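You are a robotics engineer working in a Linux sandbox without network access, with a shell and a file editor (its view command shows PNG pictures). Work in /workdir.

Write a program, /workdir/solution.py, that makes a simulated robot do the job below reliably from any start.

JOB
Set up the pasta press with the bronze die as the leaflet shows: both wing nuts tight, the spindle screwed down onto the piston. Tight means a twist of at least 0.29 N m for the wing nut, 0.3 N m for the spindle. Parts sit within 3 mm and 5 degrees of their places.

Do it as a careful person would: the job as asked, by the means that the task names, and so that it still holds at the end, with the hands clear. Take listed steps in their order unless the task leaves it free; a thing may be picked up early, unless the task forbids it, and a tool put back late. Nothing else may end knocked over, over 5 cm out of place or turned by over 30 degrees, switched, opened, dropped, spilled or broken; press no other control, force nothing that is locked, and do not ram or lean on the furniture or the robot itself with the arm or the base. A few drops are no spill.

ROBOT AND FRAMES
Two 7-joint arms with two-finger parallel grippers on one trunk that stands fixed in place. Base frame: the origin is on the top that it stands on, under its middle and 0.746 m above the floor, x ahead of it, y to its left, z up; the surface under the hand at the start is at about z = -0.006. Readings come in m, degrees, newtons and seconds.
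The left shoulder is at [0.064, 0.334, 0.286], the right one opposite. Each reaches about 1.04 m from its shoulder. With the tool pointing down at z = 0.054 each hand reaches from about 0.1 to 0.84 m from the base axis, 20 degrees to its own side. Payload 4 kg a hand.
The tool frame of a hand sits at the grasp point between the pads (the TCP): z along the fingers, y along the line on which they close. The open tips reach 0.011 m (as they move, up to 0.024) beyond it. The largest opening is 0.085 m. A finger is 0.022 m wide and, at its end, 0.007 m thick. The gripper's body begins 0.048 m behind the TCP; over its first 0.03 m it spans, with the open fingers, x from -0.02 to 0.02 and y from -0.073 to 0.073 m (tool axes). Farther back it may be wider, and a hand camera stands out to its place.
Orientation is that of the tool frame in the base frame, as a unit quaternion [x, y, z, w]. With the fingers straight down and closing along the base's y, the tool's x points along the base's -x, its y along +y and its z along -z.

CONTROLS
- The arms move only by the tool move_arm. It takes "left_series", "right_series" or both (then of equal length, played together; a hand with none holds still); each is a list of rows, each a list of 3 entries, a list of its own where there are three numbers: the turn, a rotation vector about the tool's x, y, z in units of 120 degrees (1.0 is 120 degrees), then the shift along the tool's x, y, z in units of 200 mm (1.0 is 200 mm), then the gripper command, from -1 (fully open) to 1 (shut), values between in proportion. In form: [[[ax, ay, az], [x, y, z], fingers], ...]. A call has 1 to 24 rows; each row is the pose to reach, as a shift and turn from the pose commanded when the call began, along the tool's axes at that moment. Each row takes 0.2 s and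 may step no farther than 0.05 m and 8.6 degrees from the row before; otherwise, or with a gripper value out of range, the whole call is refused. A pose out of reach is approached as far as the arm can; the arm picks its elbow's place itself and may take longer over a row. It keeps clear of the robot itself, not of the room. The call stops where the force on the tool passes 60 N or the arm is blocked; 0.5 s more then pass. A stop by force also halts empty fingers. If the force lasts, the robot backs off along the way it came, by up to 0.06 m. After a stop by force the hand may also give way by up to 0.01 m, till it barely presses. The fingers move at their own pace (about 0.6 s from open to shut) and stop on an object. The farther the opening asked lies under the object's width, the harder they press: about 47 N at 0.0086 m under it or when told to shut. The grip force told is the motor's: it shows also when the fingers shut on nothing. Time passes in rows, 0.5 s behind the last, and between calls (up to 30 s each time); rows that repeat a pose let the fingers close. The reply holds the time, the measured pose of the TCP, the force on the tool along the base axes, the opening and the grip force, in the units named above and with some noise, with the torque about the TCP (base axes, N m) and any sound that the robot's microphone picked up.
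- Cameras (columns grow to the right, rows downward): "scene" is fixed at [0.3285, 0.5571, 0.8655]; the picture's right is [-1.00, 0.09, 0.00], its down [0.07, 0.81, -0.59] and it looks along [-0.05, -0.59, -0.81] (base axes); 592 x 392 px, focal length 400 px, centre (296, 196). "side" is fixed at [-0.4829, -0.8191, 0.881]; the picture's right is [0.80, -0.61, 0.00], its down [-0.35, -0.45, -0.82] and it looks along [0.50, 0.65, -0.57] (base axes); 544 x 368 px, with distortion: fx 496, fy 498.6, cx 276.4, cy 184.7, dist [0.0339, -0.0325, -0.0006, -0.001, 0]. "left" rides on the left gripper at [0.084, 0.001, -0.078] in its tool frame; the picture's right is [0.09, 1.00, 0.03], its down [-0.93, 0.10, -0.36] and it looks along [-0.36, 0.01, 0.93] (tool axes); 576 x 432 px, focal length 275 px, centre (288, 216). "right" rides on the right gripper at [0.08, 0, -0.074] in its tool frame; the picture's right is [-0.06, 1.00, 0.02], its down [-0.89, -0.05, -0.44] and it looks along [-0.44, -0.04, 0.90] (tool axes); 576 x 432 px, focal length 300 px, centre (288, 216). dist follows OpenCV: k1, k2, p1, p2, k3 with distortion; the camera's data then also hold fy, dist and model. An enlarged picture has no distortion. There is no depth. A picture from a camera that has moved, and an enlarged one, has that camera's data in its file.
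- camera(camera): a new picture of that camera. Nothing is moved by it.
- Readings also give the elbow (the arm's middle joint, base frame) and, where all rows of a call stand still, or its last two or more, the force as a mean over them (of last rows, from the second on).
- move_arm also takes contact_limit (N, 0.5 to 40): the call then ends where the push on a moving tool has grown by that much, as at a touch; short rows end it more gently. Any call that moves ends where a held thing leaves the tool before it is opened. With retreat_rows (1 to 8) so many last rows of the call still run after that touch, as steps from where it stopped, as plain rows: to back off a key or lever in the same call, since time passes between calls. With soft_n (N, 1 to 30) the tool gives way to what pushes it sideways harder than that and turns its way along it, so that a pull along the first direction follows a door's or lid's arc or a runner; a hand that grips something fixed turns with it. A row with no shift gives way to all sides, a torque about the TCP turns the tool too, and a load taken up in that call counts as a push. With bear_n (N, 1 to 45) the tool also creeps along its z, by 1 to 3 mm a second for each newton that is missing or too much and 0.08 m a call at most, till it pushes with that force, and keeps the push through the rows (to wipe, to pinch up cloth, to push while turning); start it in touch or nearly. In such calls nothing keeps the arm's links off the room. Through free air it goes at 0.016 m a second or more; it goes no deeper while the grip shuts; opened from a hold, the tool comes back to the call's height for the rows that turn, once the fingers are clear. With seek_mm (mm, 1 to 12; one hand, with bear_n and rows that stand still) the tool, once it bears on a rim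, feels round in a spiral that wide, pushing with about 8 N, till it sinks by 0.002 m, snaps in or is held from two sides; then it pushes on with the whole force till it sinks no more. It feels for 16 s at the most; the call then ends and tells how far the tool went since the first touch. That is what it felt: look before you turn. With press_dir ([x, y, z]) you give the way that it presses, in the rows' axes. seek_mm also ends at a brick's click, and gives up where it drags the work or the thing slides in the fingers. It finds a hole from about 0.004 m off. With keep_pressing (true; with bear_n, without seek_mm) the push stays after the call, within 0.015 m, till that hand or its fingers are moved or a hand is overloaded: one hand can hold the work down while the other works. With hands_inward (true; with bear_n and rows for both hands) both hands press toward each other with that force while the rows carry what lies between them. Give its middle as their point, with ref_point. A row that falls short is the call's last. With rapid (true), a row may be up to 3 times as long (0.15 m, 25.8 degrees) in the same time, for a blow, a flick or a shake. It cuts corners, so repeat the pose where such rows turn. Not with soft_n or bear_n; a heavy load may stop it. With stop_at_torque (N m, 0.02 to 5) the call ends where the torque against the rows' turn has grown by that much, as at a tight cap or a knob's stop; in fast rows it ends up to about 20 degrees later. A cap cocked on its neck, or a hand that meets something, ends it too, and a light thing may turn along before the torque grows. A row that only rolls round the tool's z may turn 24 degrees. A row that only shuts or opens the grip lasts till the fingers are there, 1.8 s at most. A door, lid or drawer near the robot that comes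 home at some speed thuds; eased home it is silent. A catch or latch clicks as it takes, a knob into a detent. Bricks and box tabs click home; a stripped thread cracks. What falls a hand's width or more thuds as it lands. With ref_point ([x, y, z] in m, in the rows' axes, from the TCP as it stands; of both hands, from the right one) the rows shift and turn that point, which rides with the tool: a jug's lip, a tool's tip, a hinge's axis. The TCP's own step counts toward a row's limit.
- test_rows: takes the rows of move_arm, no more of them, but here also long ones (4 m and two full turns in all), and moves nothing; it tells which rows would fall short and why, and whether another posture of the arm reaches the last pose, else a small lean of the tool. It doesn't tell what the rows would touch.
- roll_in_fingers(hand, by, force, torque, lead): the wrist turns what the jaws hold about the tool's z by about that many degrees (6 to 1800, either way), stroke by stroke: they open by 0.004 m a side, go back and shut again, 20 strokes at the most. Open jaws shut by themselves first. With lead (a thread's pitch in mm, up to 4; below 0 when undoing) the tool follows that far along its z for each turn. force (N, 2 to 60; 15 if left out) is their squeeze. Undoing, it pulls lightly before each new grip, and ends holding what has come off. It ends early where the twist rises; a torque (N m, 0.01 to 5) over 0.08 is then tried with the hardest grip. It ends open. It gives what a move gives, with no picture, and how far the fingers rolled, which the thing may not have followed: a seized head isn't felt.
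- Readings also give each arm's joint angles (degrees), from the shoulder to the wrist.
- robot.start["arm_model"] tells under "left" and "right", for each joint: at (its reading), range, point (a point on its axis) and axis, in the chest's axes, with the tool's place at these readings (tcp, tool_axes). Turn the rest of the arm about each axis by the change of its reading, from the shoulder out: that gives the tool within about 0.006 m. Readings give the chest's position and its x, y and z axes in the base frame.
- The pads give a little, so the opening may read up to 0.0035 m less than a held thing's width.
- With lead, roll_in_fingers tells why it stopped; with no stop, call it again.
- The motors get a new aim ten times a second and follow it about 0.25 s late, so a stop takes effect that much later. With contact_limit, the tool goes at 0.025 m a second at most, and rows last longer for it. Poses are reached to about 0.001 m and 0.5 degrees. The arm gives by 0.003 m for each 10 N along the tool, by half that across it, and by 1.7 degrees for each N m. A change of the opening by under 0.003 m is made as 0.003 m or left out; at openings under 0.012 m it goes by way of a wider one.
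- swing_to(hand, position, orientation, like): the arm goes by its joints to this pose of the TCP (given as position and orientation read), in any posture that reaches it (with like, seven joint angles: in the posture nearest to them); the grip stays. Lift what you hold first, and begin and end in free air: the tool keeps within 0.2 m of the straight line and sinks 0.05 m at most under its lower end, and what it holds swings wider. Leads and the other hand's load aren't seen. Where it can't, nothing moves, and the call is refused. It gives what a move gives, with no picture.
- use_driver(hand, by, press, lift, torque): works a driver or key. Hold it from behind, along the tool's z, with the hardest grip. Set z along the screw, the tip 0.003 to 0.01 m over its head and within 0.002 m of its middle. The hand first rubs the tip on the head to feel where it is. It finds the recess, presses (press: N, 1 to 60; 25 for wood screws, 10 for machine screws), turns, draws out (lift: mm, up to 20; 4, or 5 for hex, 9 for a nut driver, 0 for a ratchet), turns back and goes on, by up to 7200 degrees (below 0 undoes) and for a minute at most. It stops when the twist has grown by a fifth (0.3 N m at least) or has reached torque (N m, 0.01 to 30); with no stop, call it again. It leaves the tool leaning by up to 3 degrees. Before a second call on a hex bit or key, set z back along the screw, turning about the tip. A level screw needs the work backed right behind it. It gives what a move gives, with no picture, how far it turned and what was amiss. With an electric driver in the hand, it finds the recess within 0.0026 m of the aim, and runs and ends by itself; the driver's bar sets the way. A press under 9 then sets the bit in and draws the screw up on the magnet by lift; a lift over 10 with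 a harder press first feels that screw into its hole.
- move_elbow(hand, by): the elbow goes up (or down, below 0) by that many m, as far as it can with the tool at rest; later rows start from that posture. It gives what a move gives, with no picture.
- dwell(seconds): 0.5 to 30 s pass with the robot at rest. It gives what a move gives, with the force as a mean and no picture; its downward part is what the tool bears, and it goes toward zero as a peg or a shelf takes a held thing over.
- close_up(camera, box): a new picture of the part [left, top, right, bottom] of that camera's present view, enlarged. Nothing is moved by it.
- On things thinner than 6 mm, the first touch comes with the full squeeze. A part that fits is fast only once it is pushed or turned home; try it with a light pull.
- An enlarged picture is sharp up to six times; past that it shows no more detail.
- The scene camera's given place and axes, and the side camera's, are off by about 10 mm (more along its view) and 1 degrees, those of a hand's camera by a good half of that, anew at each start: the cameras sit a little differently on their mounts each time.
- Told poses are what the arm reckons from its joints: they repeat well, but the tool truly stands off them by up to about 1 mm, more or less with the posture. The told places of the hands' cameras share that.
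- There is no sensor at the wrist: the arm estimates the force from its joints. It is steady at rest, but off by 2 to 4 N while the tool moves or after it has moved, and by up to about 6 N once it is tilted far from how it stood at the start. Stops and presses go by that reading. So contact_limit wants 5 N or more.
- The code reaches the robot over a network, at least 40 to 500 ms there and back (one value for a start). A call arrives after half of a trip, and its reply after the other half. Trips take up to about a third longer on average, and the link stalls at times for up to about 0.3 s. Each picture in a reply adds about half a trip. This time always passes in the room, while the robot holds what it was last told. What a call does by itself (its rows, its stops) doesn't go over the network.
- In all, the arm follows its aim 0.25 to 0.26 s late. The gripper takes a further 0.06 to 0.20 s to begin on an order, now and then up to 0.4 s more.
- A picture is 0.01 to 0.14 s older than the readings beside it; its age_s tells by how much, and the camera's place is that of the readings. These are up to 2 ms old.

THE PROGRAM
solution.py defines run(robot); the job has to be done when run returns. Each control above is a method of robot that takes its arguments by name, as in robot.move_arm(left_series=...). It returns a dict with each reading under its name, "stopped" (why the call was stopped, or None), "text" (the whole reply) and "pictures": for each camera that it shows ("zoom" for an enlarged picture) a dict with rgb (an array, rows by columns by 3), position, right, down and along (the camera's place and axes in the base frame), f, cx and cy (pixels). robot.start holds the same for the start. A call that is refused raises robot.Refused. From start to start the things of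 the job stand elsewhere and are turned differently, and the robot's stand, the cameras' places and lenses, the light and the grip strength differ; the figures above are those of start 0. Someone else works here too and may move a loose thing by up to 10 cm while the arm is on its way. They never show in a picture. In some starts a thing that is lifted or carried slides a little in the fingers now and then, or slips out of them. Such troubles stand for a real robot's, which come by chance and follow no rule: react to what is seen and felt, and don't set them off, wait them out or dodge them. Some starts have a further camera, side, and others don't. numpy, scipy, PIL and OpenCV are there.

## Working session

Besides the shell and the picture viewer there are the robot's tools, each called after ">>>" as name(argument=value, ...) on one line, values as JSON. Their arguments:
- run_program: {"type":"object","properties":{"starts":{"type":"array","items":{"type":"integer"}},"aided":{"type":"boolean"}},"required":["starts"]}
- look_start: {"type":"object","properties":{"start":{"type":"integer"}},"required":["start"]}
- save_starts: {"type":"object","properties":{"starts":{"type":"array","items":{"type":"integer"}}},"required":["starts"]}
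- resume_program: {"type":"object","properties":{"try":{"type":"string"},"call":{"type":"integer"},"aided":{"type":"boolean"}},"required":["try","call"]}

Start 0 reads:
time: 0.0
left_position: [0.3676, 0.0811, 0.3984]
left_orientation: [0.0, 1.0, 0.0, 0.0]
left_wrist_force: [0.0, 0.0, 0.0]
left_torque: [0.0, 0.0, 0.0]
left_gripper_width: 0.0853
left_grasp_force: 0.1
left_joint angles: [42.7, 11.1, 5.0, 77.2, -0.9, 91.8, 142.2]
left_elbow: [0.123, 0.2791, 0.6989]
right_position: [0.4549, -0.2972, 0.3477]
right_orientation: [0.0, 1.0, 0.0, 0.001]
right_wrist_force: [0.0, 0.0, 0.0]
right_torque: [0.0, 0.0, 0.0]
right_gripper_width: 0.0853
right_grasp_force: 0.1
right_joint angles: [-44.8, 33.1, -85.3, 84.4, 33.0, 92.1, 141.8]
right_elbow: [0.211, -0.4959, 0.6419]
chest position: [-0.0, -0.0001, 0.2857]
chest axes: [[1.0, 0.0001, 0.0], [-0.0001, 1.0, 0.0], [0.0, 0.0, 1.0]]
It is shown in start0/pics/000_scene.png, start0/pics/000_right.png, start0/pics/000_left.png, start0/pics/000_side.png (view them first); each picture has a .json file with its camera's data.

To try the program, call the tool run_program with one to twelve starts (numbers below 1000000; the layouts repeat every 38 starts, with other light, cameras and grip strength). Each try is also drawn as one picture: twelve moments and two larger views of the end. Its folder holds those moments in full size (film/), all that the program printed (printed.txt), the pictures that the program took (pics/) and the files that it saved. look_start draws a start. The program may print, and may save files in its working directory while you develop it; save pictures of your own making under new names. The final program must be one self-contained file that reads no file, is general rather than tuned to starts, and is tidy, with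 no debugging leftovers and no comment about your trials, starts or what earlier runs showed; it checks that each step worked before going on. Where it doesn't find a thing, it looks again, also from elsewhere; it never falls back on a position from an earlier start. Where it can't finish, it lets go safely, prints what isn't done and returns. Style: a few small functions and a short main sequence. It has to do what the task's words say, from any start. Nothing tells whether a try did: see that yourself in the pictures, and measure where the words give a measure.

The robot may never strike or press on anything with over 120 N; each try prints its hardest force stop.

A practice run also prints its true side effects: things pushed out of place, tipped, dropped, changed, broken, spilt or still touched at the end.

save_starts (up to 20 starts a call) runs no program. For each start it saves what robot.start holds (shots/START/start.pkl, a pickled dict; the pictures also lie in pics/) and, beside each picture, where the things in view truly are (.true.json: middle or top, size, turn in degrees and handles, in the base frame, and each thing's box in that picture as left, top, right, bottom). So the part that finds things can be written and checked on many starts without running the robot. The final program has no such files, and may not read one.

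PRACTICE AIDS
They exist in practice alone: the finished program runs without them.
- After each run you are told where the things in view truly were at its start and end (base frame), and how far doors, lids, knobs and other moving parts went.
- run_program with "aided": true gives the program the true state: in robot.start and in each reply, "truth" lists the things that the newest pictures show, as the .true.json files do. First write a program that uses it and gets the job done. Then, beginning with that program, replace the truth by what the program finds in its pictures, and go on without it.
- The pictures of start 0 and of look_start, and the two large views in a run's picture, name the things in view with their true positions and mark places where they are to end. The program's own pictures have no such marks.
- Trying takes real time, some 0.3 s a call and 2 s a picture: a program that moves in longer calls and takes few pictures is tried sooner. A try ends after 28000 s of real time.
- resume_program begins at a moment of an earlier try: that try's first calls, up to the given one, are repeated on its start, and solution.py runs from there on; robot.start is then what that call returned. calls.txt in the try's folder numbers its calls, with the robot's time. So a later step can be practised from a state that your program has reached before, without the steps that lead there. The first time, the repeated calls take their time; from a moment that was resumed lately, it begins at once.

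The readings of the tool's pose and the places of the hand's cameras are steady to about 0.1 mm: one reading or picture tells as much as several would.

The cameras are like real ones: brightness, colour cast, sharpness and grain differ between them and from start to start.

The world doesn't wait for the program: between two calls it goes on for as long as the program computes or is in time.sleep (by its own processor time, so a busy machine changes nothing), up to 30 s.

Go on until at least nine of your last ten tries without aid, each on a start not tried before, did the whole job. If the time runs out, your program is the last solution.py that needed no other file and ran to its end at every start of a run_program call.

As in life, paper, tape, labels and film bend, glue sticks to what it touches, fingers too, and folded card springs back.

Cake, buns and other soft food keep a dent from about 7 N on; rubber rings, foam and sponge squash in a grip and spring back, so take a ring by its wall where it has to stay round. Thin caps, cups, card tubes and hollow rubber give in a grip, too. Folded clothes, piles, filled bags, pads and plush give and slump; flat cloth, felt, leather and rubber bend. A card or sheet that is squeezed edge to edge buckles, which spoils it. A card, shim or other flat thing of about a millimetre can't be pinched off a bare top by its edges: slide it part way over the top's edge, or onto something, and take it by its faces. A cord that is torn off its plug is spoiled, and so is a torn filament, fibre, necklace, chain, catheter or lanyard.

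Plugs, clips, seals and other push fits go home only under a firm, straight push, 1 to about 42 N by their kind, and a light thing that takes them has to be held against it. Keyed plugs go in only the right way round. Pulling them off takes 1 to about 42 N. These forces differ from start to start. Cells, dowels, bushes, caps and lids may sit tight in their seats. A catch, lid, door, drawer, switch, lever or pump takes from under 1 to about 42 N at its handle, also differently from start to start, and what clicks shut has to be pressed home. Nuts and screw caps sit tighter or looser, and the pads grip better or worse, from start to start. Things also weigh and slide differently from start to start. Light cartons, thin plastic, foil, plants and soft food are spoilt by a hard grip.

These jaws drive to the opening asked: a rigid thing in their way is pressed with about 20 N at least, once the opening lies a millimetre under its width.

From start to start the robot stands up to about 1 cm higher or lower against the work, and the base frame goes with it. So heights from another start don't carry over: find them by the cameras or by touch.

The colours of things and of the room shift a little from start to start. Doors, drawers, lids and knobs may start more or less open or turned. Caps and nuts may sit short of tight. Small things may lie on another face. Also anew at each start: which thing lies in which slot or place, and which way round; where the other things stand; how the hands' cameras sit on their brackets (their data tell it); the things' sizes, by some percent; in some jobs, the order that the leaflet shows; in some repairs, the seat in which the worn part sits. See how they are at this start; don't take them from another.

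```bash
cd /workdir; ls -laR . | head -50; for f in start0/pics/*.json; do echo $f; cat $f; echo; done; nproc; free -g; python3 -c "import sys,numpy,scipy,cv2,PIL;print(sys.version,numpy.__version__,scipy.__version__,cv2.__version__,PIL.__version__)"; pip list 2>/dev/null
```

```text
.:
total 16
drwxr-xr-x  4 agent agent 4096 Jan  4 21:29 .
drwxr-xr-x 22 root  root  4096 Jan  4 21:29 ..
drwxr-xr-x  2 agent agent 4096 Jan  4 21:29 pics
drwxr-xr-x  3 agent agent 4096 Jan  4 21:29 start0

./pics:
total 8
drwxr-xr-x 2 agent agent 4096 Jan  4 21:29 .
drwxr-xr-x 4 agent agent 4096 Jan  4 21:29 ..

./start0:
total 12
drwxr-xr-x 3 agent agent 4096 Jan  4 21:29 .
drwxr-xr-x 4 agent agent 4096 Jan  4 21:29 ..
drwxr-xr-x 2 agent agent 4096 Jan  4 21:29 pics

./start0/pics:
total 1368
drwxr-xr-x 2 agent agent   4096 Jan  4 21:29 .
drwxr-xr-x 3 agent agent   4096 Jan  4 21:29 ..
-rw-r--r-- 1 agent agent    199 Jan  1  1970 000_left.json
-rw-r--r-- 1 agent agent 367021 Jan  1  1970 000_left.png
-rw-r--r-- 1 agent agent    200 Jan  1  1970 000_right.json
-rw-r--r-- 1 agent agent 351461 Jan  1  1970 000_right.png
-rw-r--r-- 1 agent agent    197 Jan  1  1970 000_scene.json
-rw-r--r-- 1 agent agent 324564 Jan  1  1970 000_scene.png
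-rw-r--r-- 1 agent agent    278 Jan  1  1970 000_side.json
-rw-r--r-- 1 agent agent 325523 Jan  1  1970 000_side.png
start0/pics/000_left.json
{"position": [0.2834, 0.0822, 0.4769], "right": [-0.0937, 0.9953, -0.0248], "down": [0.9265, 0.0963, 0.3639], "along": [0.3646, 0.0111, -0.9311], "f": 274.9, "cx": 288.0, "cy": 216.0, "age_s": 0.026}
start0/pics/000_right.json
{"position": [0.3756, -0.2977, 0.4225], "right": [0.0578, 0.9983, -0.0146], "down": [0.8943, -0.0453, 0.4451], "along": [0.4437, -0.0388, -0.8953], "f": 299.8, "cx": 288.0, "cy": 216.0, "age_s": 0.04}
start0/pics/000_scene.json
{"position": [0.3285, 0.5571, 0.8655], "right": [-0.9963, 0.0857, 0.0], "down": [0.0693, 0.8052, -0.589], "along": [-0.0505, -0.5868, -0.8082], "f": 400.0, "cx": 296.0, "cy": 196.0, "age_s": 0.054}
start0/pics/000_side.json
{"position": [-0.4829, -0.8191, 0.881], "right": [0.7952, -0.6063, 0.0], "down": [-0.3467, -0.4547, -0.8204], "along": [0.4974, 0.6524, -0.5718], "f": 496.0, "cx": 276.4, "cy": 184.7, "fy": 498.6, "dist": [0.0339, -0.0325, -0.0006, -0.001, 0], "model": "radial", "age_s": 0.028}
2
               total        used        free      shared  buff/cache   available
Mem:               3           0           3           0           0           3
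Swap:              0           0           0
3.13.15 (main, Aug  5 2026, 12:25:43) [GCC 15.3.0] 2.3.5 1.16.1 4.12.0 12.3.0
```

View /workdir/start0/pics/000_scene.png

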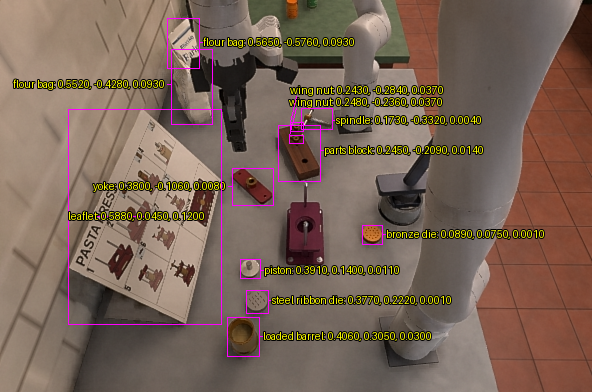

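View /workdir/start0/pics/000_right.png

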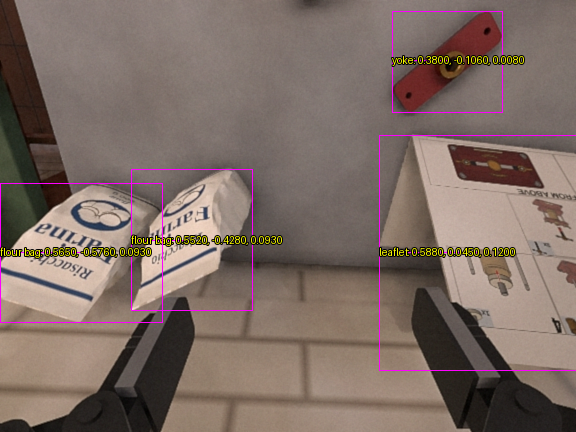

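View /workdir/start0/pics/000_left.png

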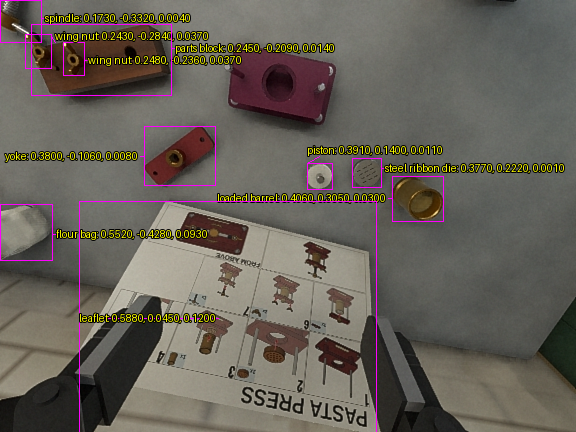

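View /workdir/start0/pics/000_side.png

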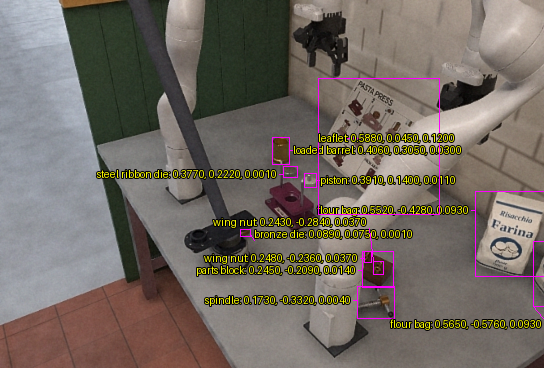

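>>> save_starts(starts=[0,1,2,3,4,5,6,7,8,9,10,11,12,13,14,15,16,17,18,19])

```text
shots/0: start.pkl, pics/000_scene.true.json, pics/000_right.true.json, pics/000_left.true.json, pics/000_side.true.json
shots/1: start.pkl, pics/000_scene.true.json, pics/000_right.true.json, pics/000_left.true.json, pics/000_side.true.json
shots/2: start.pkl, pics/000_scene.true.json, pics/000_right.true.json, pics/000_left.true.json, pics/000_side.true.json
shots/3: start.pkl, pics/000_scene.true.json, pics/000_right.true.json, pics/000_left.true.json, pics/000_side.true.json
shots/4: start.pkl, pics/000_scene.true.json, pics/000_right.true.json, pics/000_left.true.json, pics/000_side.true.json
shots/5: start.pkl, pics/000_scene.true.json, pics/000_right.true.json, pics/000_left.true.json, pics/000_side.true.json
shots/6: start.pkl, pics/000_scene.true.json, pics/000_right.true.json, pics/000_left.true.json, pics/000_side.true.json
shots/7: start.pkl, pics/000_scene.true.json, pics/000_right.true.json, pics/000_left.true.json, pics/000_side.true.json
shots/8: start.pkl, pics/000_scene.true.json, pics/000_right.true.json, pics/000_left.true.json, pics/000_side.true.json
shots/9: start.pkl, pics/000_scene.true.json, pics/000_right.true.json, pics/000_left.true.json, pics/000_side.true.json
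shots/10: start.pkl, pics/000_scene.true.json, pics/000_right.true.json, pics/000_left.true.json, pics/000_side.true.json
shots/11: start.pkl, pics/000_scene.true.json, pics/000_right.true.json, pics/000_left.true.json, pics/000_side.true.json
shots/12: start.pkl, pics/000_scene.true.json, pics/000_right.true.json, pics/000_left.true.json, pics/000_side.true.json
shots/13: start.pkl, pics/000_scene.true.json, pics/000_right.true.json, pics/000_left.true.json, pics/000_side.true.json
shots/14: start.pkl, pics/000_scene.true.json, pics/000_right.true.json, pics/000_left.true.json, pics/000_side.true.json
shots/15: start.pkl, pics/000_scene.true.json, pics/000_right.true.json, pics/000_left.true.json, pics/000_side.true.json
shots/16: start.pkl, pics/000_scene.true.json, pics/000_right.true.json, pics/000_left.true.json, pics/000_side.true.json
shots/17: start.pkl, pics/000_scene.true.json, pics/000_right.true.json, pics/000_left.true.json, pics/000_side.true.json
shots/18: start.pkl, pics/000_scene.true.json, pics/000_right.true.json, pics/000_left.true.json, pics/000_side.true.json
shots/19: start.pkl, pics/000_scene.true.json, pics/000_right.true.json, pics/000_left.true.json, pics/000_side.true.json
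```

```bash
cd /workdir; ls shots/0/pics; cat shots/0/pics/000_scene.true.json; echo; python3 -c "
import pickle
s=pickle.load(open('shots/0/start.pkl','rb'))
for k,v in s.items():
    if k=='pictures':
        for c,p in v.items(): print(c,{a:(b if a!='rgb' else b.shape) for a,b in p.items()})
    else: print(k,repr(v))
"
```

```text
000_left.json
000_left.png
000_left.true.json
000_right.json
000_right.png
000_right.true.json
000_scene.json
000_scene.png
000_scene.true.json
000_side.json
000_side.png
000_side.true.json
{"time_s": 0.0, "things": [{"name": "bronze die", "centre": [0.089, 0.075, 0.001], "size": [0.048, 0.048, 0.013], "yaw": 174.0, "tilt": 0, "foot_top_z": [-0.006, 0.007], "box": [362, 225, 382, 244]}, {"name": "loaded barrel", "centre": [0.406, 0.305, 0.03], "size": [0.057, 0.057, 0.072], "yaw": 147.0, "tilt": 0, "foot_top_z": [-0.006, 0.066], "box": [227, 317, 259, 356]}, {"name": "piston", "centre": [0.391, 0.14, 0.011], "size": [0.044, 0.044, 0.034], "yaw": 81.0, "tilt": 0, "foot_top_z": [-0.006, 0.028], "box": [240, 259, 260, 278]}, {"name": "yoke", "centre": [0.38, -0.106, 0.008], "size": [0.13, 0.042, 0.029], "yaw": -52.0, "tilt": 0, "foot_top_z": [-0.006, 0.023], "box": [232, 168, 273, 205]}, {"name": "wing nut", "centre": [0.248, -0.236, 0.037], "size": [0.04, 0.016, 0.022], "yaw": -178.0, "tilt": 0, "foot_top_z": [0.026, 0.048], "box": [289, 135, 303, 143]}, {"name": "wing nut", "centre": [0.243, -0.284, 0.037], "size": [0.04, 0.016, 0.022], "yaw": 12.0, "tilt": 0, "foot_top_z": [0.026, 0.048], "box": [290, 122, 303, 131]}, {"name": "spindle", "centre": [0.173, -0.332, 0.004], "size": [0.093, 0.025, 0.086], "yaw": 64.0, "tilt": 86, "foot_top_z": [-0.011, 0.02], "box": [301, 108, 332, 129]}, {"name": "flour bag", "centre": [0.552, -0.428, 0.093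], "corners": [[0.501, -0.391, -0.006], [0.55, -0.491, -0.006], [0.596, -0.468, -0.006], [0.55, -0.368, 0.082]], "top_z": 0.193, "box": [171, 49, 212, 124]}, {"name": "leaflet", "centre": [0.588, 0.045, 0.12], "size": [0.398, 0.183, 0.252], "yaw": -100.0, "tilt": 0, "foot_top_z": [-0.006, 0.246], "box": [68, 109, 221, 324]}, {"name": "flour bag", "centre": [0.565, -0.576, 0.093], "corners": [[0.513, -0.611, -0.006], [0.559, -0.636, -0.006], [0.612, -0.539, 0.082], [0.565, -0.514, -0.006]], "top_z": 0.193, "box": [167, 18, 199, 68]}, {"name": "parts block", "centre": [0.245, -0.209, 0.014], "size": [0.181, 0.061, 0.04], "yaw": -75.0, "tilt": 0, "foot_top_z": [-0.006, 0.034], "box": [278, 125, 320, 181]}, {"name": "steel ribbon die", "centre": [0.377, 0.222, 0.001], "size": [0.048, 0.048, 0.013], "yaw": -55.0, "tilt": 0, "foot_top_z": [-0.006, 0.007], "box": [246, 290, 268, 313]}]}
stopped None
text 'time: 0.0\nleft_position: [0.3676, 0.0811, 0.3984]\nleft_orientation: [0.0, 1.0, 0.0, 0.0]\nleft_wrist_force: [0.0, 0.0, 0.0]\nleft_torque: [0.0, 0.0, 0.0]\nleft_gripper_width: 0.0853\nleft_grasp_force: 0.1\nleft_joint angles: [42.7, 11.1, 5.0, 77.2, -0.9, 91.8, 142.2]\nleft_elbow: [0.123, 0.2791, 0.6989]\nright_position: [0.4549, -0.2972, 0.3477]\nright_orientation: [0.0, 1.0, 0.0, 0.001]\nright_wrist_force: [0.0, 0.0, 0.0]\nright_torque: [0.0, 0.0, 0.0]\nright_gripper_width: 0.0853\nright_grasp_force: 0.1\nright_joint angles: [-44.8, 33.1, -85.3, 84.4, 33.0, 92.1, 141.8]\nright_elbow: [0.211, -0.4959, 0.6419]\nchest position: [-0.0, -0.0001, 0.2857]\nchest axes: [[1.0, 0.0001, 0.0], [-0.0001, 1.0, 0.0], [0.0, 0.0, 1.0]]'
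time 0.0
left_position [0.3676, 0.0811, 0.3984]
left_orientation [0.0, 1.0, 0.0, 0.0]
left_wrist_force [0.0, 0.0, 0.0]
left_torque [0.0, 0.0, 0.0]
left_gripper_width 0.0853
left_grasp_force 0.1
left_joint angles [42.7, 11.1, 5.0, 77.2, -0.9, 91.8, 142.2]
left_elbow [0.123, 0.2791, 0.6989]
right_position [0.4549, -0.2972, 0.3477]
right_orientation [0.0, 1.0, 0.0, 0.001]
right_wrist_force [0.0, 0.0, 0.0]
right_torque [0.0, 0.0, 0.0]
right_gripper_width 0.0853
right_grasp_force 0.1
right_joint angles [-44.8, 33.1, -85.3, 84.4, 33.0, 92.1, 141.8]
right_elbow [0.211, -0.4959, 0.6419]
chest position [-0.0, -0.0001, 0.2857]
chest axes [[1.0, 0.0001, 0.0], [-0.0001, 1.0, 0.0], [0.0, 0.0, 1.0]]
scene {'position': array([0.3285, 0.5571, 0.8655]), 'right': array([-0.9963,  0.0857,  0.    ]), 'down': array([ 0.0693,  0.8052, -0.589 ]), 'along': array([-0.0505, -0.5868, -0.8082]), 'f': 400.0, 'cx': 296.0, 'cy': 196.0, 'age_s': 0.054, 'rgb': (392, 592, 3)}
right {'position': array([ 0.3756, -0.2977,  0.4225]), 'right': array([ 0.0578,  0.9983, -0.0146]), 'down': array([ 0.8943, -0.0453,  0.4451]), 'along': array([ 0.4437, -0.0388, -0.8953]), 'f': 299.8, 'cx': 288.0, 'cy': 216.0, 'age_s': 0.04, 'rgb': (432, 576, 3)}
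left {'position': array([0.2834, 0.0822, 0.4769]), 'right': array([-0.0937,  0.9953, -0.0248]), 'down': array([0.9265, 0.0963, 0.3639]), 'along': array([ 0.3646,  0.0111, -0.9311]), 'f': 274.9, 'cx': 288.0, 'cy': 216.0, 'age_s': 0.026, 'rgb': (432, 576, 3)}
side {'position': array([-0.4829, -0.8191,  0.881 ]), 'right': array([ 0.7952, -0.6063,  0.    ]), 'down': array([-0.3467, -0.4547, -0.8204]), 'along': array([ 0.4974,  0.6524, -0.5718]), 'f': 496.0, 'cx': 276.4, 'cy': 184.7, 'fy': 498.6, 'dist': array([ 0.0339, -0.0325, -0.0006, -0.001 ,  0.    ]), 'model': 'radial', 'age_s': 0.028, 'rgb': (368, 544, 3)}
arm_model {'left': {'at': [42.7, 11.08, 5.03, 77.23, -0.94, 91.77, 142.18], 'range': [[-175.0, 175.0], [-126.0, 126.0], [-175.0, 175.0], [2.0, 145.0], [-175.0, 175.0], [-117.0, 117.0], [-175.0, 175.0]], 'point': [[0.06, 0.33, -0.1283], [0.0636, 0.334, 0.0], [0.0977, 0.3112, 0.2065], [0.1235, 0.2788, 0.4128], [0.2842, 0.146, 0.419], [0.3678, 0.081, 0.4222], [0.3676, 0.081, 0.2548]], 'axis': [[0.0, 0.0, -1.0], [0.6782, 0.7349, 0.0], [0.1412, -0.1303, 0.9814], [0.6124, 0.7904, 0.0168], [0.7898, -0.6126, 0.0301], [0.6129, 0.7902, 0.0004], [-0.0003, 0.0008, -1.0]], 'slides': [False, False, False, False, False, False, False], 'tcp': [0.3676, 0.0811, 0.1127], 'tool_axes': [[-1.0, -0.0004, 0.0003], [-0.0004, 1.0, 0.0008], [-0.0003, 0.0008, -1.0]]}, 'right': {'at': [-44.79, 33.09, -85.31, 84.35, 33.03, 92.14, 141.8], 'range': [[-175.0, 175.0], [-126.0, 126.0], [-175.0, 175.0], [2.0, 145.0], [-175.0, 175.0], [-117.0, 117.0], [-175.0, 175.0]], 'point': [[0.06, -0.33, -0.1283], [0.0562, -0.3338, 0.0], [0.1332, -0.4193, 0.1763], [0.2114, -0.4961, 0.356], [0.3716, -0.3631, 0.3674], [0.4547, -0.2975, 0.3714], [0.4547, -0.2974, 0.204]], 'axis': [[0.0, 0.0, 1.0], [0.7045, 0.7097, 0.0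], [-0.3875, 0.3846, -0.8378], [-0.535, 0.6463, 0.5441], [-0.7852, -0.618, -0.038], [-0.6185, 0.7858, -0.0007], [-0.001, 0.0001, 1.0]], 'slides': [False, False, False, False, False, False, False], 'tcp': [0.4549, -0.2974, 0.0619], 'tool_axes': [[-1.0, -0.0001, -0.001], [-0.0001, 1.0, -0.0001], [0.001, -0.0001, -1.0]]}}
```

```bash
cd /workdir; mkdir -p v; cat > mont.py <<'E'
import sys, numpy as np, cv2
def mont(files, out, cols=3, scale=1.0, labels=None):
    ims=[cv2.imread(f) if isinstance(f,str) else f for f in files]
    ims=[cv2.resize(i,None,fx=scale,fy=scale,interpolation=cv2.INTER_AREA if scale<1 else cv2.INTER_CUBIC) for i in ims]
    h=max(i.shape[0] for i in ims); w=max(i.shape[1] for i in ims)
    rows=(len(ims)+cols-1)//cols
    M=np.zeros((rows*h,cols*w,3),np.uint8)
    for k,i in enumerate(ims):
        M[k//cols*h:k//cols*h+i.shape[0],k%cols*w:k%cols*w+i.shape[1]]=i
        l=labels[k] if labels else (files[k][-30:] if isinstance(files[k],str) else '')
        cv2.putText(M,str(l),(k%cols*w+3,k//cols*h+13),0,0.45,(0,255,255),1)
    cv2.imwrite(out,M)
if __name__=='__main__':
    mont(sys.argv[4:],sys.argv[1],int(sys.argv[2]),float(sys.argv[3]))
E
python3 mont.py v/a.png 3 1 shots/{0,1,2,3,4,5,6,7,8}/pics/000_scene.png
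python3 - <<'E'
import json,glob,pickle
for s in range(20):
    T={}
    for f in glob.glob(f'/workdir/shots/{s}/pics/*.true.json'):
        for t in json.load(open(f))['things']:
            T[(t['name'],tuple(t['centre']))]=t
    st=pickle.load(open(f'/workdir/shots/{s}/start.pkl','rb'))
    print('==',s,st['left_position'],st['right_position'],st['pictures']['scene']['position'],[ (c,p['f']) for c,p in st['pictures'].items()])
    if s<6:
      for k,t in sorted(T.items()):
        print('  ',t['name'],t['centre'],t.get('size'),t.get('yaw'),t.get('tilt'),t.get('foot_top_z'))
E
```

```text
== 0 [0.3676, 0.0811, 0.3984] [0.4549, -0.2972, 0.3477] [0.3285 0.5571 0.8655] [('scene', 400.0), ('right', 299.8), ('left', 274.9), ('side', 496.0)]
   bronze die [0.089, 0.075, 0.001] [0.048, 0.048, 0.013] 174.0 0 [-0.006, 0.007]
   flour bag [0.552, -0.428, 0.093] None None None None
   flour bag [0.565, -0.576, 0.093] None None None None
   leaflet [0.588, 0.045, 0.12] [0.398, 0.183, 0.252] -100.0 0 [-0.006, 0.246]
   loaded barrel [0.406, 0.305, 0.03] [0.057, 0.057, 0.072] 147.0 0 [-0.006, 0.066]
   parts block [0.245, -0.209, 0.014] [0.181, 0.061, 0.04] -75.0 0 [-0.006, 0.034]
   piston [0.391, 0.14, 0.011] [0.044, 0.044, 0.034] 81.0 0 [-0.006, 0.028]
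   spindle [0.173, -0.332, 0.004] [0.093, 0.025, 0.086] 64.0 86 [-0.011, 0.02]
   steel ribbon die [0.377, 0.222, 0.001] [0.048, 0.048, 0.013] -55.0 0 [-0.006, 0.007]
   wing nut [0.243, -0.284, 0.037] [0.04, 0.016, 0.022] 12.0 0 [0.026, 0.048]
   wing nut [0.248, -0.236, 0.037] [0.04, 0.016, 0.022] -178.0 0 [0.026, 0.048]
   yoke [0.38, -0.106, 0.008] [0.13, 0.042, 0.029] -52.0 0 [-0.006, 0.023]
== 1 [0.5427, -0.0119, 0.3366] [0.4138, -0.6275, 0.3108] [-0.4444  0.8719  1.4223] [('scene', 538.5), ('right', 307.1), ('left', 334.2), ('side', 506.0)]
   almond biscuit bag [0.577, -0.957, 0.1] [0.109, 0.068, 0.203] -102.0 0 [-0.001, 0.202]
   bronze die [0.419, -0.081, 0.006] [0.051, 0.051, 0.014] 151.0 0 [-0.001, 0.013]
   flour bag [0.58, -0.698, 0.104] [0.102, 0.068, 0.211] -133.0 0 [-0.001, 0.209]
   flour bag [0.583, -0.535, 0.104] [0.102, 0.068, 0.211] -62.0 0 [-0.001, 0.209]
   leaflet [0.601, -0.046, 0.136] [0.436, 0.2, 0.276] -101.0 0 [-0.001, 0.274]
   loaded barrel [0.399, 0.246, 0.037] [0.061, 0.061, 0.078] -69.0 0 [-0.001, 0.076]
   parts block [0.276, -0.362, 0.02] [0.194, 0.065, 0.043] -94.0 0 [-0.001, 0.041]
   piston [0.156, -0.075, 0.017] [0.047, 0.047, 0.037] -129.0 0 [-0.001, 0.035]
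   spindle [0.382, -0.299, 0.044] [0.1, 0.027, 0.092] -92.0 0 [-0.001, 0.09]
   steel ribbon die [0.338, 0.075, 0.006] [0.051, 0.051, 0.014] -90.0 0 [-0.001, 0.013]
   wing nut [0.267, -0.447, 0.045] [0.043, 0.017, 0.023] -50.0 0 [0.033, 0.057]
   wing nut [0.268, -0.397, 0.045] [0.043, 0.017, 0.023] 45.0 0 [0.033, 0.057]
   yoke [0.047, -0.136, 0.014] [0.139, 0.045, 0.031] 173.0 0 [-0.001, 0.029]
== 2 [0.4321, 0.1582, 0.3532] [0.4284, -0.1673, 0.3621] [-0.1862  0.3156  0.8542] [('scene', 410.9), ('right', 295.7), ('left', 289.5), ('side', 366.4)]
   bronze die [0.264, 0.282, -0.002] [0.05, 0.05, 0.014] -136.0 0 [-0.009, 0.005]
   leaflet [0.564, 0.093, 0.119] [0.405, 0.186, 0.256] -82.0 0 [-0.009, 0.246]
   loaded barrel [0.061, 0.205, 0.029] [0.06, 0.06, 0.076] -78.0 0 [-0.009, 0.067]
   parts block [0.434, -0.263, 0.012] [0.191, 0.064, 0.042] -83.0 0 [-0.009, 0.033]
   piston [0.387, 0.115, 0.009] [0.046, 0.046, 0.036] -56.0 0 [-0.009, 0.027]
   spindle [0.291, -0.145, 0.002] [0.098, 0.026, 0.09] -90.0 86 [-0.015, 0.018]
   steel ribbon die [0.359, 0.246, -0.002] [0.05, 0.05, 0.014] -126.0 0 [-0.009, 0.005]
   wing nut [0.43, -0.288, 0.036] [0.042, 0.017, 0.023] 149.0 0 [0.025, 0.048]
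   wing nut [0.431, -0.353, 0.036] [0.042, 0.017, 0.023] 48.0 0 [0.025, 0.048]
   yoke [0.319, -0.349, 0.006] [0.136, 0.044, 0.03] -121.0 0 [-0.009, 0.021]
== 3 [0.4485, 0.4717, 0.3655] [0.4595, -0.011, 0.3653] [-0.2919 -0.3622  0.7625] [('scene', 386.3), ('right', 275.2), ('left', 279.5), ('side', 446.3)]
   bronze die [0.214, 0.377, 0.0] [0.047, 0.047, 0.013] 8.0 0 [-0.007, 0.006]
   leaflet [0.561, -0.024, 0.133] [0.442, 0.203, 0.279] -93.0 0 [-0.007, 0.273]
   loaded barrel [0.344, 0.187, 0.029] [0.056, 0.056, 0.071] 168.0 0 [-0.007, 0.065]
   parts block [0.343, -0.16, 0.013] [0.178, 0.06, 0.039] -92.0 0 [-0.007, 0.033]
   piston [0.43, 0.34, 0.01] [0.043, 0.043, 0.034] 29.0 0 [-0.007, 0.027]
   spindle [0.319, 0.096, 0.004] [0.092, 0.024, 0.085] -130.0 86 [-0.019, 0.026]
   steel ribbon die [0.333, 0.303, 0.0] [0.047, 0.047, 0.013] -130.0 0 [-0.007, 0.006]
   wing nut [0.329, -0.232, 0.036] [0.039, 0.016, 0.022] -33.0 0 [0.025, 0.047]
   wing nut [0.34, -0.152, 0.036] [0.039, 0.016, 0.022] 151.0 0 [0.025, 0.047]
   yoke [0.058, -0.134, 0.007] [0.128, 0.041, 0.028] 164.0 0 [-0.007, 0.022]
== 4 [0.3934, 0.2368, 0.3679] [0.3599, -0.1094, 0.3957] [ 0.5379 -0.5368  0.7375] [('scene', 417.6), ('right', 294.7), ('left', 287.2), ('side', 500.9)]
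   bronze die [0.395, 0.077, 0.004] [0.05, 0.05, 0.014] -78.0 0 [-0.003, 0.011]
   leaflet [0.593, 0.011, 0.123] [0.4, 0.184, 0.253] -88.0 0 [-0.003, 0.25]
   loaded barrel [0.28, 0.335, 0.035] [0.061, 0.061, 0.077] -153.0 0 [-0.003, 0.073]
   parts block [0.38, -0.186, 0.018] [0.192, 0.065, 0.042] -72.0 0 [-0.003, 0.039]
   piston [0.073, 0.199, 0.015] [0.047, 0.047, 0.036] -35.0 0 [-0.003, 0.033]
   spindle [0.334, -0.081, 0.042] [0.099, 0.026, 0.091] -64.0 0 [-0.003, 0.088]
   steel ribbon die [0.394, 0.267, 0.004] [0.05, 0.05, 0.014] -120.0 0 [-0.003, 0.011]
   wing nut [0.383, -0.196, 0.043] [0.042, 0.017, 0.023] 125.0 0 [0.031, 0.054]
   wing nut [0.385, -0.257, 0.043] [0.042, 0.017, 0.023] -23.0 0 [0.031, 0.054]
   yoke [0.09, -0.14, 0.012] [0.137, 0.044, 0.03] 88.0 0 [-0.003, 0.027]
== 5 [0.384, 0.2532, 0.3703] [0.426, -0.1731, 0.3598] [-0.0468 -0.3502  0.9022] [('scene', 394.5), ('right', 332.0), ('left', 309.3), ('side', 379.9)]
   bronze die [0.196, 0.18, 0.007] [0.049, 0.049, 0.014] -25.0 0 [0.0, 0.014]
   leaflet [0.655, -0.052, 0.125] [0.397, 0.182, 0.251] -94.0 0 [0.0, 0.251]
   loaded barrel [0.53, 0.296, 0.037] [0.059, 0.059, 0.075] -63.0 0 [0.0, 0.075]
   parts block [0.426, -0.192, 0.021] [0.186, 0.063, 0.041] -91.0 0 [0.0, 0.041]
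   piston [0.377, 0.342, 0.018] [0.045, 0.045, 0.035] -166.0 0 [0.0, 0.035]
   spindle [0.206, -0.243, 0.011] [0.096, 0.025, 0.088] -175.0 86 [-0.005, 0.027]
   steel ribbon die [0.408, 0.258, 0.007] [0.049, 0.049, 0.014] -43.0 0 [0.0, 0.014]
   wing nut [0.406, -0.207, 0.045] [0.041, 0.017, 0.023] 176.0 0 [0.033, 0.056]
   wing nut [0.407, -0.262, 0.045] [0.041, 0.017, 0.023] -146.0 0 [0.033, 0.056]
   yoke [0.449, 0.013, 0.015] [0.133, 0.043, 0.029] 38.0 0 [0.0, 0.029]
== 6 [0.4523, 0.3015, 0.3296] [0.4422, -0.127, 0.3354] [ 0.4753 -0.6321  0.7398] [('scene', 426.1), ('right', 312.0), ('left', 336.2), ('side', 455.1)]
== 7 [0.3834, 0.2547, 0.3613] [0.3722, -0.0565, 0.318] [ 0.4836 -0.655   0.6477] [('scene', 446.7), ('right', 301.1), ('left', 270.2), ('side', 419.5)]
== 8 [0.3694, 0.0701, 0.357] [0.449, -0.3065, 0.369] [-0.4457 -0.8595  1.0231] [('scene', 538.5), ('right', 277.7), ('left', 316.2), ('side', 381.6)]
== 9 [0.3415, 0.1573, 0.3938] [0.4071, -0.2135, 0.3989] [ 0.2182 -0.6521  0.7994] [('scene', 391.1), ('right', 330.5), ('left', 319.6), ('side', 506.0)]
== 10 [0.4188, 0.1893, 0.3325] [0.4327, -0.156, 0.3649] [0.4839 1.0009 1.0578] [('scene', 538.5), ('right', 314.8), ('left', 328.6), ('side', 489.6)]
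== 11 [0.3696, 0.2735, 0.3321] [0.3683, -0.0738, 0.3973] [ 0.4937 -0.6019  0.7975] [('scene', 418.5), ('right', 334.1), ('left', 290.1), ('side', 350.2)]
== 12 [0.4515, -0.088, 0.3022] [0.4385, -0.5108, 0.3207] [-0.2502 -1.0042  0.9578] [('scene', 538.5), ('right', 278.0), ('left', 304.7), ('side', 496.0)]
== 13 [0.3577, 0.1161, 0.3766] [0.3497, -0.138, 0.3997] [0.1856 0.7428 0.6222] [('scene', 408.0), ('right', 340.2), ('left', 301.7), ('side', 401.1)]
== 14 [0.3759, 0.2647, 0.3768] [0.3665, -0.0835, 0.4099] [-0.0817  0.4528  0.9107] [('scene', 477.5), ('right', 333.9), ('left', 304.7), ('side', 506.0)]
== 15 [0.3681, 0.0799, 0.3406] [0.38, -0.2584, 0.3893] [ 0.1816 -0.7358  0.6038] [('scene', 469.0), ('right', 281.3), ('left', 301.7), ('side', 413.5)]
== 16 [0.3472, 0.1464, 0.3879] [0.3434, -0.1523, 0.4072] [0.0918 0.7207 0.804 ] [('scene', 460.1), ('right', 297.8), ('left', 305.5), ('side', 420.9)]
== 17 [0.4376, 0.1431, 0.3159] [0.4706, -0.2724, 0.3566] [-0.3793 -1.0736  1.3533] [('scene', 538.5), ('right', 340.1), ('left', 270.8), ('side', 500.9)]
== 18 [0.4485, 0.1015, 0.3165] [0.4408, -0.3185, 0.3292] [-0.1519  0.3575  0.9282] [('scene', 358.4), ('right', 342.8), ('left', 274.3), ('side', 447.3)]
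== 19 [0.316, 0.3338, 0.3973] [0.3753, 0.0301, 0.2781] [-0.0282 -0.4568  0.9009] [('scene', 444.1), ('right', 339.1), ('left', 279.4), ('side', 491.1)]
```

View /workdir/v/a.png

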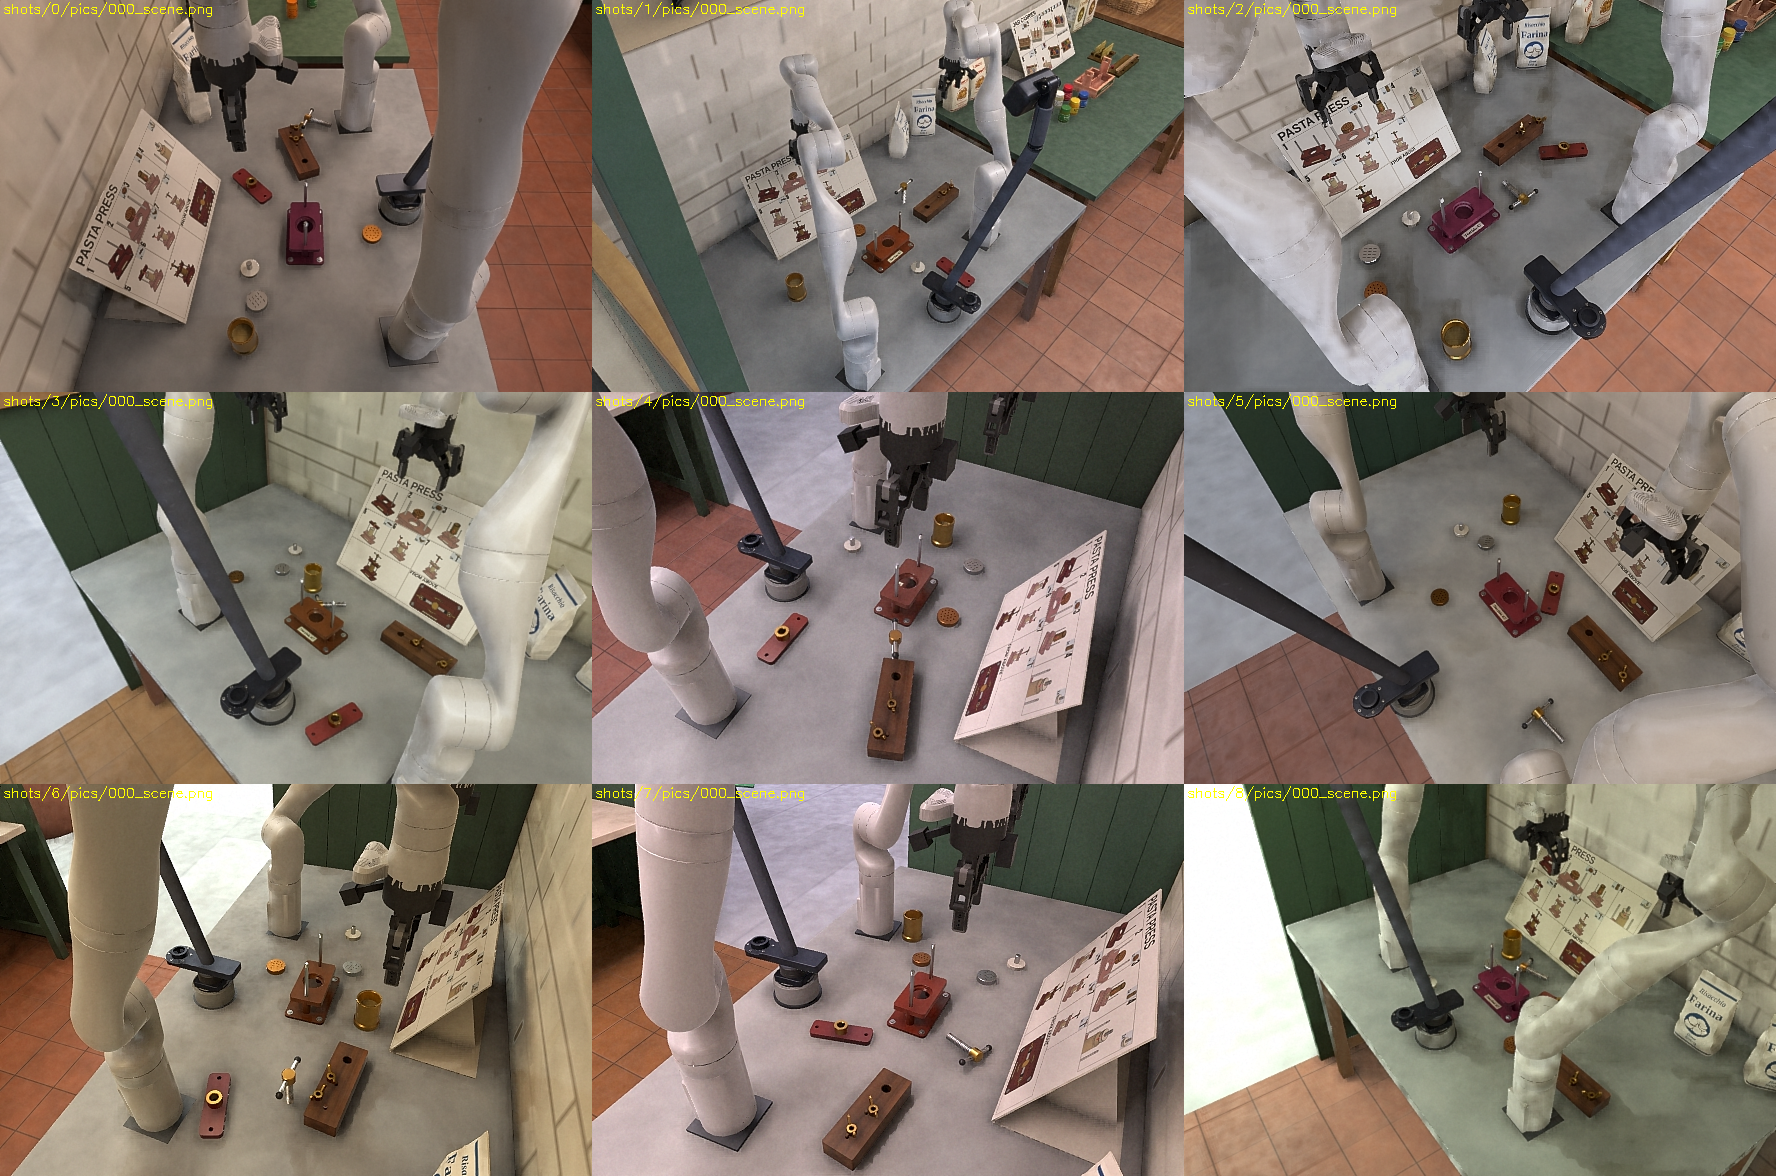

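```bash
cd /workdir; cat > lib0.py <<'E'
import numpy as np, json, pickle
from scipy.spatial.transform import Rotation as Rot
def pose(r,h):
    return np.array(r[h+'_position']), Rot.from_quat(r[h+'_orientation'])
def down(yaw=0,pitch=0):
    return Rot.from_euler('z',yaw,degrees=True)*Rot.from_euler('y',180+pitch,degrees=True)
class Arm:
    def __init__(s,robot,h):
        s.robot=robot; s.h=h; s.r=robot.start; s.g=-1.0
    def go(s,p,R=None,g=None,step=0.04,hold=1,**kw):
        if g is not None: s.g=g
        p0,R0=pose(s.r,s.h)
        R=R0 if R is None else R
        d=R0.inv().apply(np.array(p)-p0); rv=(R0.inv()*R).as_rotvec(degrees=True)
        n=int(max(np.linalg.norm(d)/step,np.linalg.norm(rv)/8))+1
        m=min(n,22)
        rows=[[list(rv*k/n/120),list(d*k/n/0.2),s.g] for k in range(1,m+1)]
        rows+=rows[-1:]*hold
        s.r=s.robot.move_arm(**{s.h+'_series':rows},**kw)
        if m<n and not s.r['stopped']: return s.go(p,R,step=step,hold=hold,**kw)
        return s.r
E
cat lib0.py > solution.py; cat >> solution.py <<'E'
def run(robot):
    L=Arm(robot,'left'); R=Arm(robot,'right')
    r=L.go([0.40,0.08,0.36],down(-10,-25))
    print(r['text']); print(r.keys(), r['pictures'].keys())
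    r=robot.camera(camera='left'); print(r['text'])
    for b in ([100,60,480,340],[100,60,300,210],[280,60,480,210],[100,190,300,340],[280,190,480,340]):
        r=robot.close_up(camera='left',box=b); print(r['text'], {k:(v if k!='rgb' else v.shape) for k,v in r['pictures']['zoom'].items()})
    r=L.go([0.28,0.05,0.22],down(0,0)); print(r['text'])
    r=robot.camera(camera='left')
    r=robot.close_up(camera='left',box=[188,130,388,280])
    print(r.get('truth'))
E
```

```text
(no output)
```

>>> run_program(starts=[0], aided=true)

```text
start 0: the program ran to its end; ended at 8 s after 10 calls; force stops 0; side effects: none; picture: runs/002_start0/film.png
truly, at the start (base frame, m): bronze die middle [0.089, 0.075, 0.001], turned 174.0 degrees; loaded barrel middle [0.406, 0.305, 0.03], turned 147.0 degrees; piston middle [0.391, 0.14, 0.011], turned 81.0 degrees; yoke middle [0.38, -0.106, 0.008], turned -52.0 degrees; wing nut middle [0.248, -0.236, 0.037], turned -178.0 degrees; wing nut middle [0.243, -0.284, 0.037], turned 12.0 degrees; spindle middle [0.173, -0.332, 0.004], turned 64.0 degrees; flour bag middle [0.552, -0.428, 0.093]; leaflet middle [0.588, 0.045, 0.12], turned -100.0 degrees; flour bag middle [0.565, -0.576, 0.093]; parts block middle [0.245, -0.209, 0.014], turned -75.0 degrees; steel ribbon die middle [0.377, 0.222, 0.001], turned -55.0 degrees
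truly, at the end (base frame, m): bronze die middle [0.089, 0.075, 0.001], turned 174.0 degrees; loaded barrel middle [0.406, 0.305, 0.03], turned 147.0 degrees; piston middle [0.391, 0.14, 0.011], turned 81.0 degrees; yoke middle [0.38, -0.106, 0.008], turned -52.0 degrees; wing nut middle [0.248, -0.236, 0.037], turned -178.0 degrees; wing nut middle [0.243, -0.284, 0.037], turned 12.0 degrees; spindle middle [0.173, -0.332, 0.004], turned 64.0 degrees; steel ribbon die middle [0.377, 0.222, 0.001], turned -55.0 degrees; flour bag middle [0.552, -0.428, 0.093]; leaflet middle [0.588, 0.045, 0.12], turned -100.0 degrees; parts block middle [0.245, -0.209, 0.014], turned -75.0 degrees; flour bag middle [0.565, -0.576, 0.093]
0, 0.001, 0.0]
left_wrist_force: [0.3, 1.5, -1.7]
left_torque: [-0.44, 0.14, 0.07]
left_gripper_width: 0.0853
left_grasp_force: 0.1
left_joint angles: [48.6, 12.5, -3.6, 109.8, 1.0, 57.8, 127.1]
left_elbow: [0.124, 0.265, 0.6971]
right_position: [0.4549, -0.2972, 0.3477]
right_orientation: [0.0, 1.0, 0.0, 0.001]
right_wrist_force: [-0.1, 0.2, -0.1]
right_torque: [-0.02, -0.01, 0.0]
right_gripper_width: 0.0853
right_grasp_force: 0.1
right_joint angles: [-44.8, 33.1, -85.3, 84.4, 33.0, 92.1, 141.8]
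right_elbow: [0.211, -0.4959, 0.6419]
left joints allow a turn about the tool's z of: [50.0, -360.0]
chest position: [-0.0, -0.0001, 0.2857]
chest axes: [[1.0, 0.0, 0.0], [0.0, 1.0, 0.0], [0.0, 0.0, 1.0]]
[{'name': 'bronze die', 'centre': [0.089, 0.075, 0.001], 'size': [0.048, 0.048, 0.013], 'yaw': 174.0, 'tilt': 0, 'foot_top_z': [-0.006, 0.007]}, {'name': 'loaded barrel', 'centre': [0.406, 0.305, 0.03], 'size': [0.057, 0.057, 0.072], 'yaw': 147.0, 'tilt': 0, 'foot_top_z': [-0.006, 0.066]}, {'name': 'piston', 'centre': [0.391, 0.14, 0.011], 'size': [0.044, 0.044, 0.034], 'yaw': 81.0, 'tilt': 0, 'foot_top_z': [-0.006, 0.028]}, {'name': 'yoke', 'centre': [0.38, -0.106, 0.008], 'size': [0.13, 0.042, 0.029], 'yaw': -52.0, 'tilt': 0, 'foot_top_z': [-0.006, 0.023]}, {'name': 'wing nut', 'centre': [0.248, -0.236, 0.037], 'size': [0.04, 0.016, 0.022], 'yaw': -178.0, 'tilt': 0, 'foot_top_z': [0.026, 0.048]}, {'name': 'wing nut', 'centre': [0.243, -0.284, 0.037], 'size': [0.04, 0.016, 0.022], 'yaw': 12.0, 'tilt': 0, 'foot_top_z': [0.026, 0.048]}, {'name': 'spindle', 'centre': [0.173, -0.332, 0.004], 'size': [0.093, 0.025, 0.086], 'yaw': 64.0, 'tilt': 86, 'foot_top_z': [-0.011, 0.02]}, {'name': 'steel ribbon die', 'centre': [0.377, 0.222, 0.001], 'size': [0.048, 0.048, 0.013], 'yaw': -55.0, 'tilt': 0, 'foot_top_z': [-0.006, 0.007]}, {'name': 'flour bag', 'centre': [0.552, -0.428, 0.093], 'corners': [[0.501, -0.391, -0.006], [0.55, -0.491, -0.006], [0.596, -0.468, -0.006], [0.55, -0.368, 0.082]], 'top_z': 0.193}, {'name': 'leaflet', 'centre': [0.588, 0.045, 0.12], 'size': [0.398, 0.183, 0.252], 'yaw': -100.0, 'tilt': 0, 'foot_top_z': [-0.006, 0.246]}, {'name': 'parts block', 'centre': [0.245, -0.209, 0.014], 'size': [0.181, 0.061, 0.04], 'yaw': -75.0, 'tilt': 0, 'foot_top_z': [-0.006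, 0.034]}, {'name': 'flour bag', 'centre': [0.565, -0.576, 0.093], 'corners': [[0.513, -0.611, -0.006], [0.559, -0.636, -0.006], [0.612, -0.539, 0.082], [0.565, -0.514, -0.006]], 'top_z': 0.193}]
```

```bash
cd /workdir/runs/002_start0; ls . pics film; cat calls.txt; grep -v "^right_\|^chest\|^left_\|^\[" printed.txt | cut -c1-420
```

```text
.:
calls.txt
film
film.png
pics
printed.txt
solution.py

film:
00_0s.png
01_0s.png
02_0s.png
03_7s.png
04_7s.png
05_7s.png
06_7s.png
07_7s.png
08_7s.png
09_8s.png
10_8s.png
11_8s.png

pics:
000_left.json
000_left.png
000_right.json
000_right.png
000_scene.json
000_scene.png
000_side.json
000_side.png
002_left.json
002_left.png
003_zoom.json
003_zoom.png
004_zoom.json
004_zoom.png
005_zoom.json
005_zoom.png
006_zoom.json
006_zoom.png
007_zoom.json
007_zoom.png
010_left.json
010_left.png
011_zoom.json
011_zoom.png
1 1.7 s move_arm
2 2.1 s camera
3 2.6 s close_up
4 3.2 s close_up
5 3.6 s close_up
6 4.2 s close_up
7 4.7 s close_up
8 6.9 s move_arm
9 7.2 s camera
10 7.8 s close_up
time: 1.7
left joints allow a turn about the tool's z of: [30.0, -310.0]
dict_keys(['stopped', 'text', 'time', 'left_position', 'left_orientation', 'left_wrist_force', 'left_torque', 'left_gripper_width', 'left_grasp_force', 'left_joint angles', 'left_elbow', 'right_position', 'right_orientation', 'right_wrist_force', 'right_torque', 'right_gripper_width', 'right_grasp_force', 'right_joint angles', 'right_elbow', "left joints allow a turn about the tool's z of", 'chest position', 'chest a
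taken
1.52 times; it has an f, cx and cy of its own {'position': array([0.2925, 0.0999, 0.3959]), 'right': array([ 0.103 ,  0.9926, -0.0646]), 'down': array([ 0.6915, -0.0247,  0.722 ]), 'along': array([ 0.715 , -0.119 , -0.6889]), 'f': 416.7, 'cx': 285.0, 'cy': 240.3, 'age_s': 0.054, 'rgb': (432, 576, 3)}
2.88 times; it has an f, cx and cy of its own {'position': array([0.2925, 0.0999, 0.3959]), 'right': array([ 0.103 ,  0.9926, -0.0645]), 'down': array([ 0.6916, -0.0248,  0.7219]), 'along': array([ 0.7149, -0.1189, -0.689 ]), 'f': 791.8, 'cx': 541.4, 'cy': 449.3, 'age_s': 0.054, 'rgb': (432, 576, 3)}
2.88 times; it has an f, cx and cy of its own {'position': array([0.2925, 0.0999, 0.3959]), 'right': array([ 0.103 ,  0.9926, -0.0645]), 'down': array([ 0.6916, -0.0248,  0.7219]), 'along': array([ 0.7149, -0.1189, -0.689 ]), 'f': 791.8, 'cx': 23.0, 'cy': 449.3, 'age_s': 0.035, 'rgb': (432, 576, 3)}
2.88 times; it has an f, cx and cy of its own {'position': array([0.2925, 0.0999, 0.3959]), 'right': array([ 0.103 ,  0.9926, -0.0645]), 'down': array([ 0.6916, -0.0248,  0.7219]), 'along': array([ 0.7149, -0.1189, -0.689 ]), 'f': 791.8, 'cx': 541.4, 'cy': 74.9, 'age_s': 0.031, 'rgb': (432, 576, 3)}
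2.88 times; it has an f, cx and cy of its own {'position': array([0.2925, 0.0999, 0.3959]), 'right': array([ 0.103 ,  0.9926, -0.0645]), 'down': array([ 0.6916, -0.0248,  0.7219]), 'along': array([ 0.7149, -0.1189, -0.689 ]), 'f': 791.8, 'cx': 23.0, 'cy': 74.9, 'age_s': 0.032, 'rgb': (432, 576, 3)}
time: 6.9
left joints allow a turn about the tool's z of: [50.0, -360.0]
```

```bash
cd /workdir; python3 -c "
from mont import *
P='runs/002_start0/pics/'
ims=[np.ascontiguousarray(cv2.imread(P+f+'.png')[::-1,::-1]) for f in ['007_zoom','006_zoom','003_zoom','005_zoom','004_zoom','011_zoom']]
mont(ims,'v/a.png',3)"
```

```text
(no output)
```

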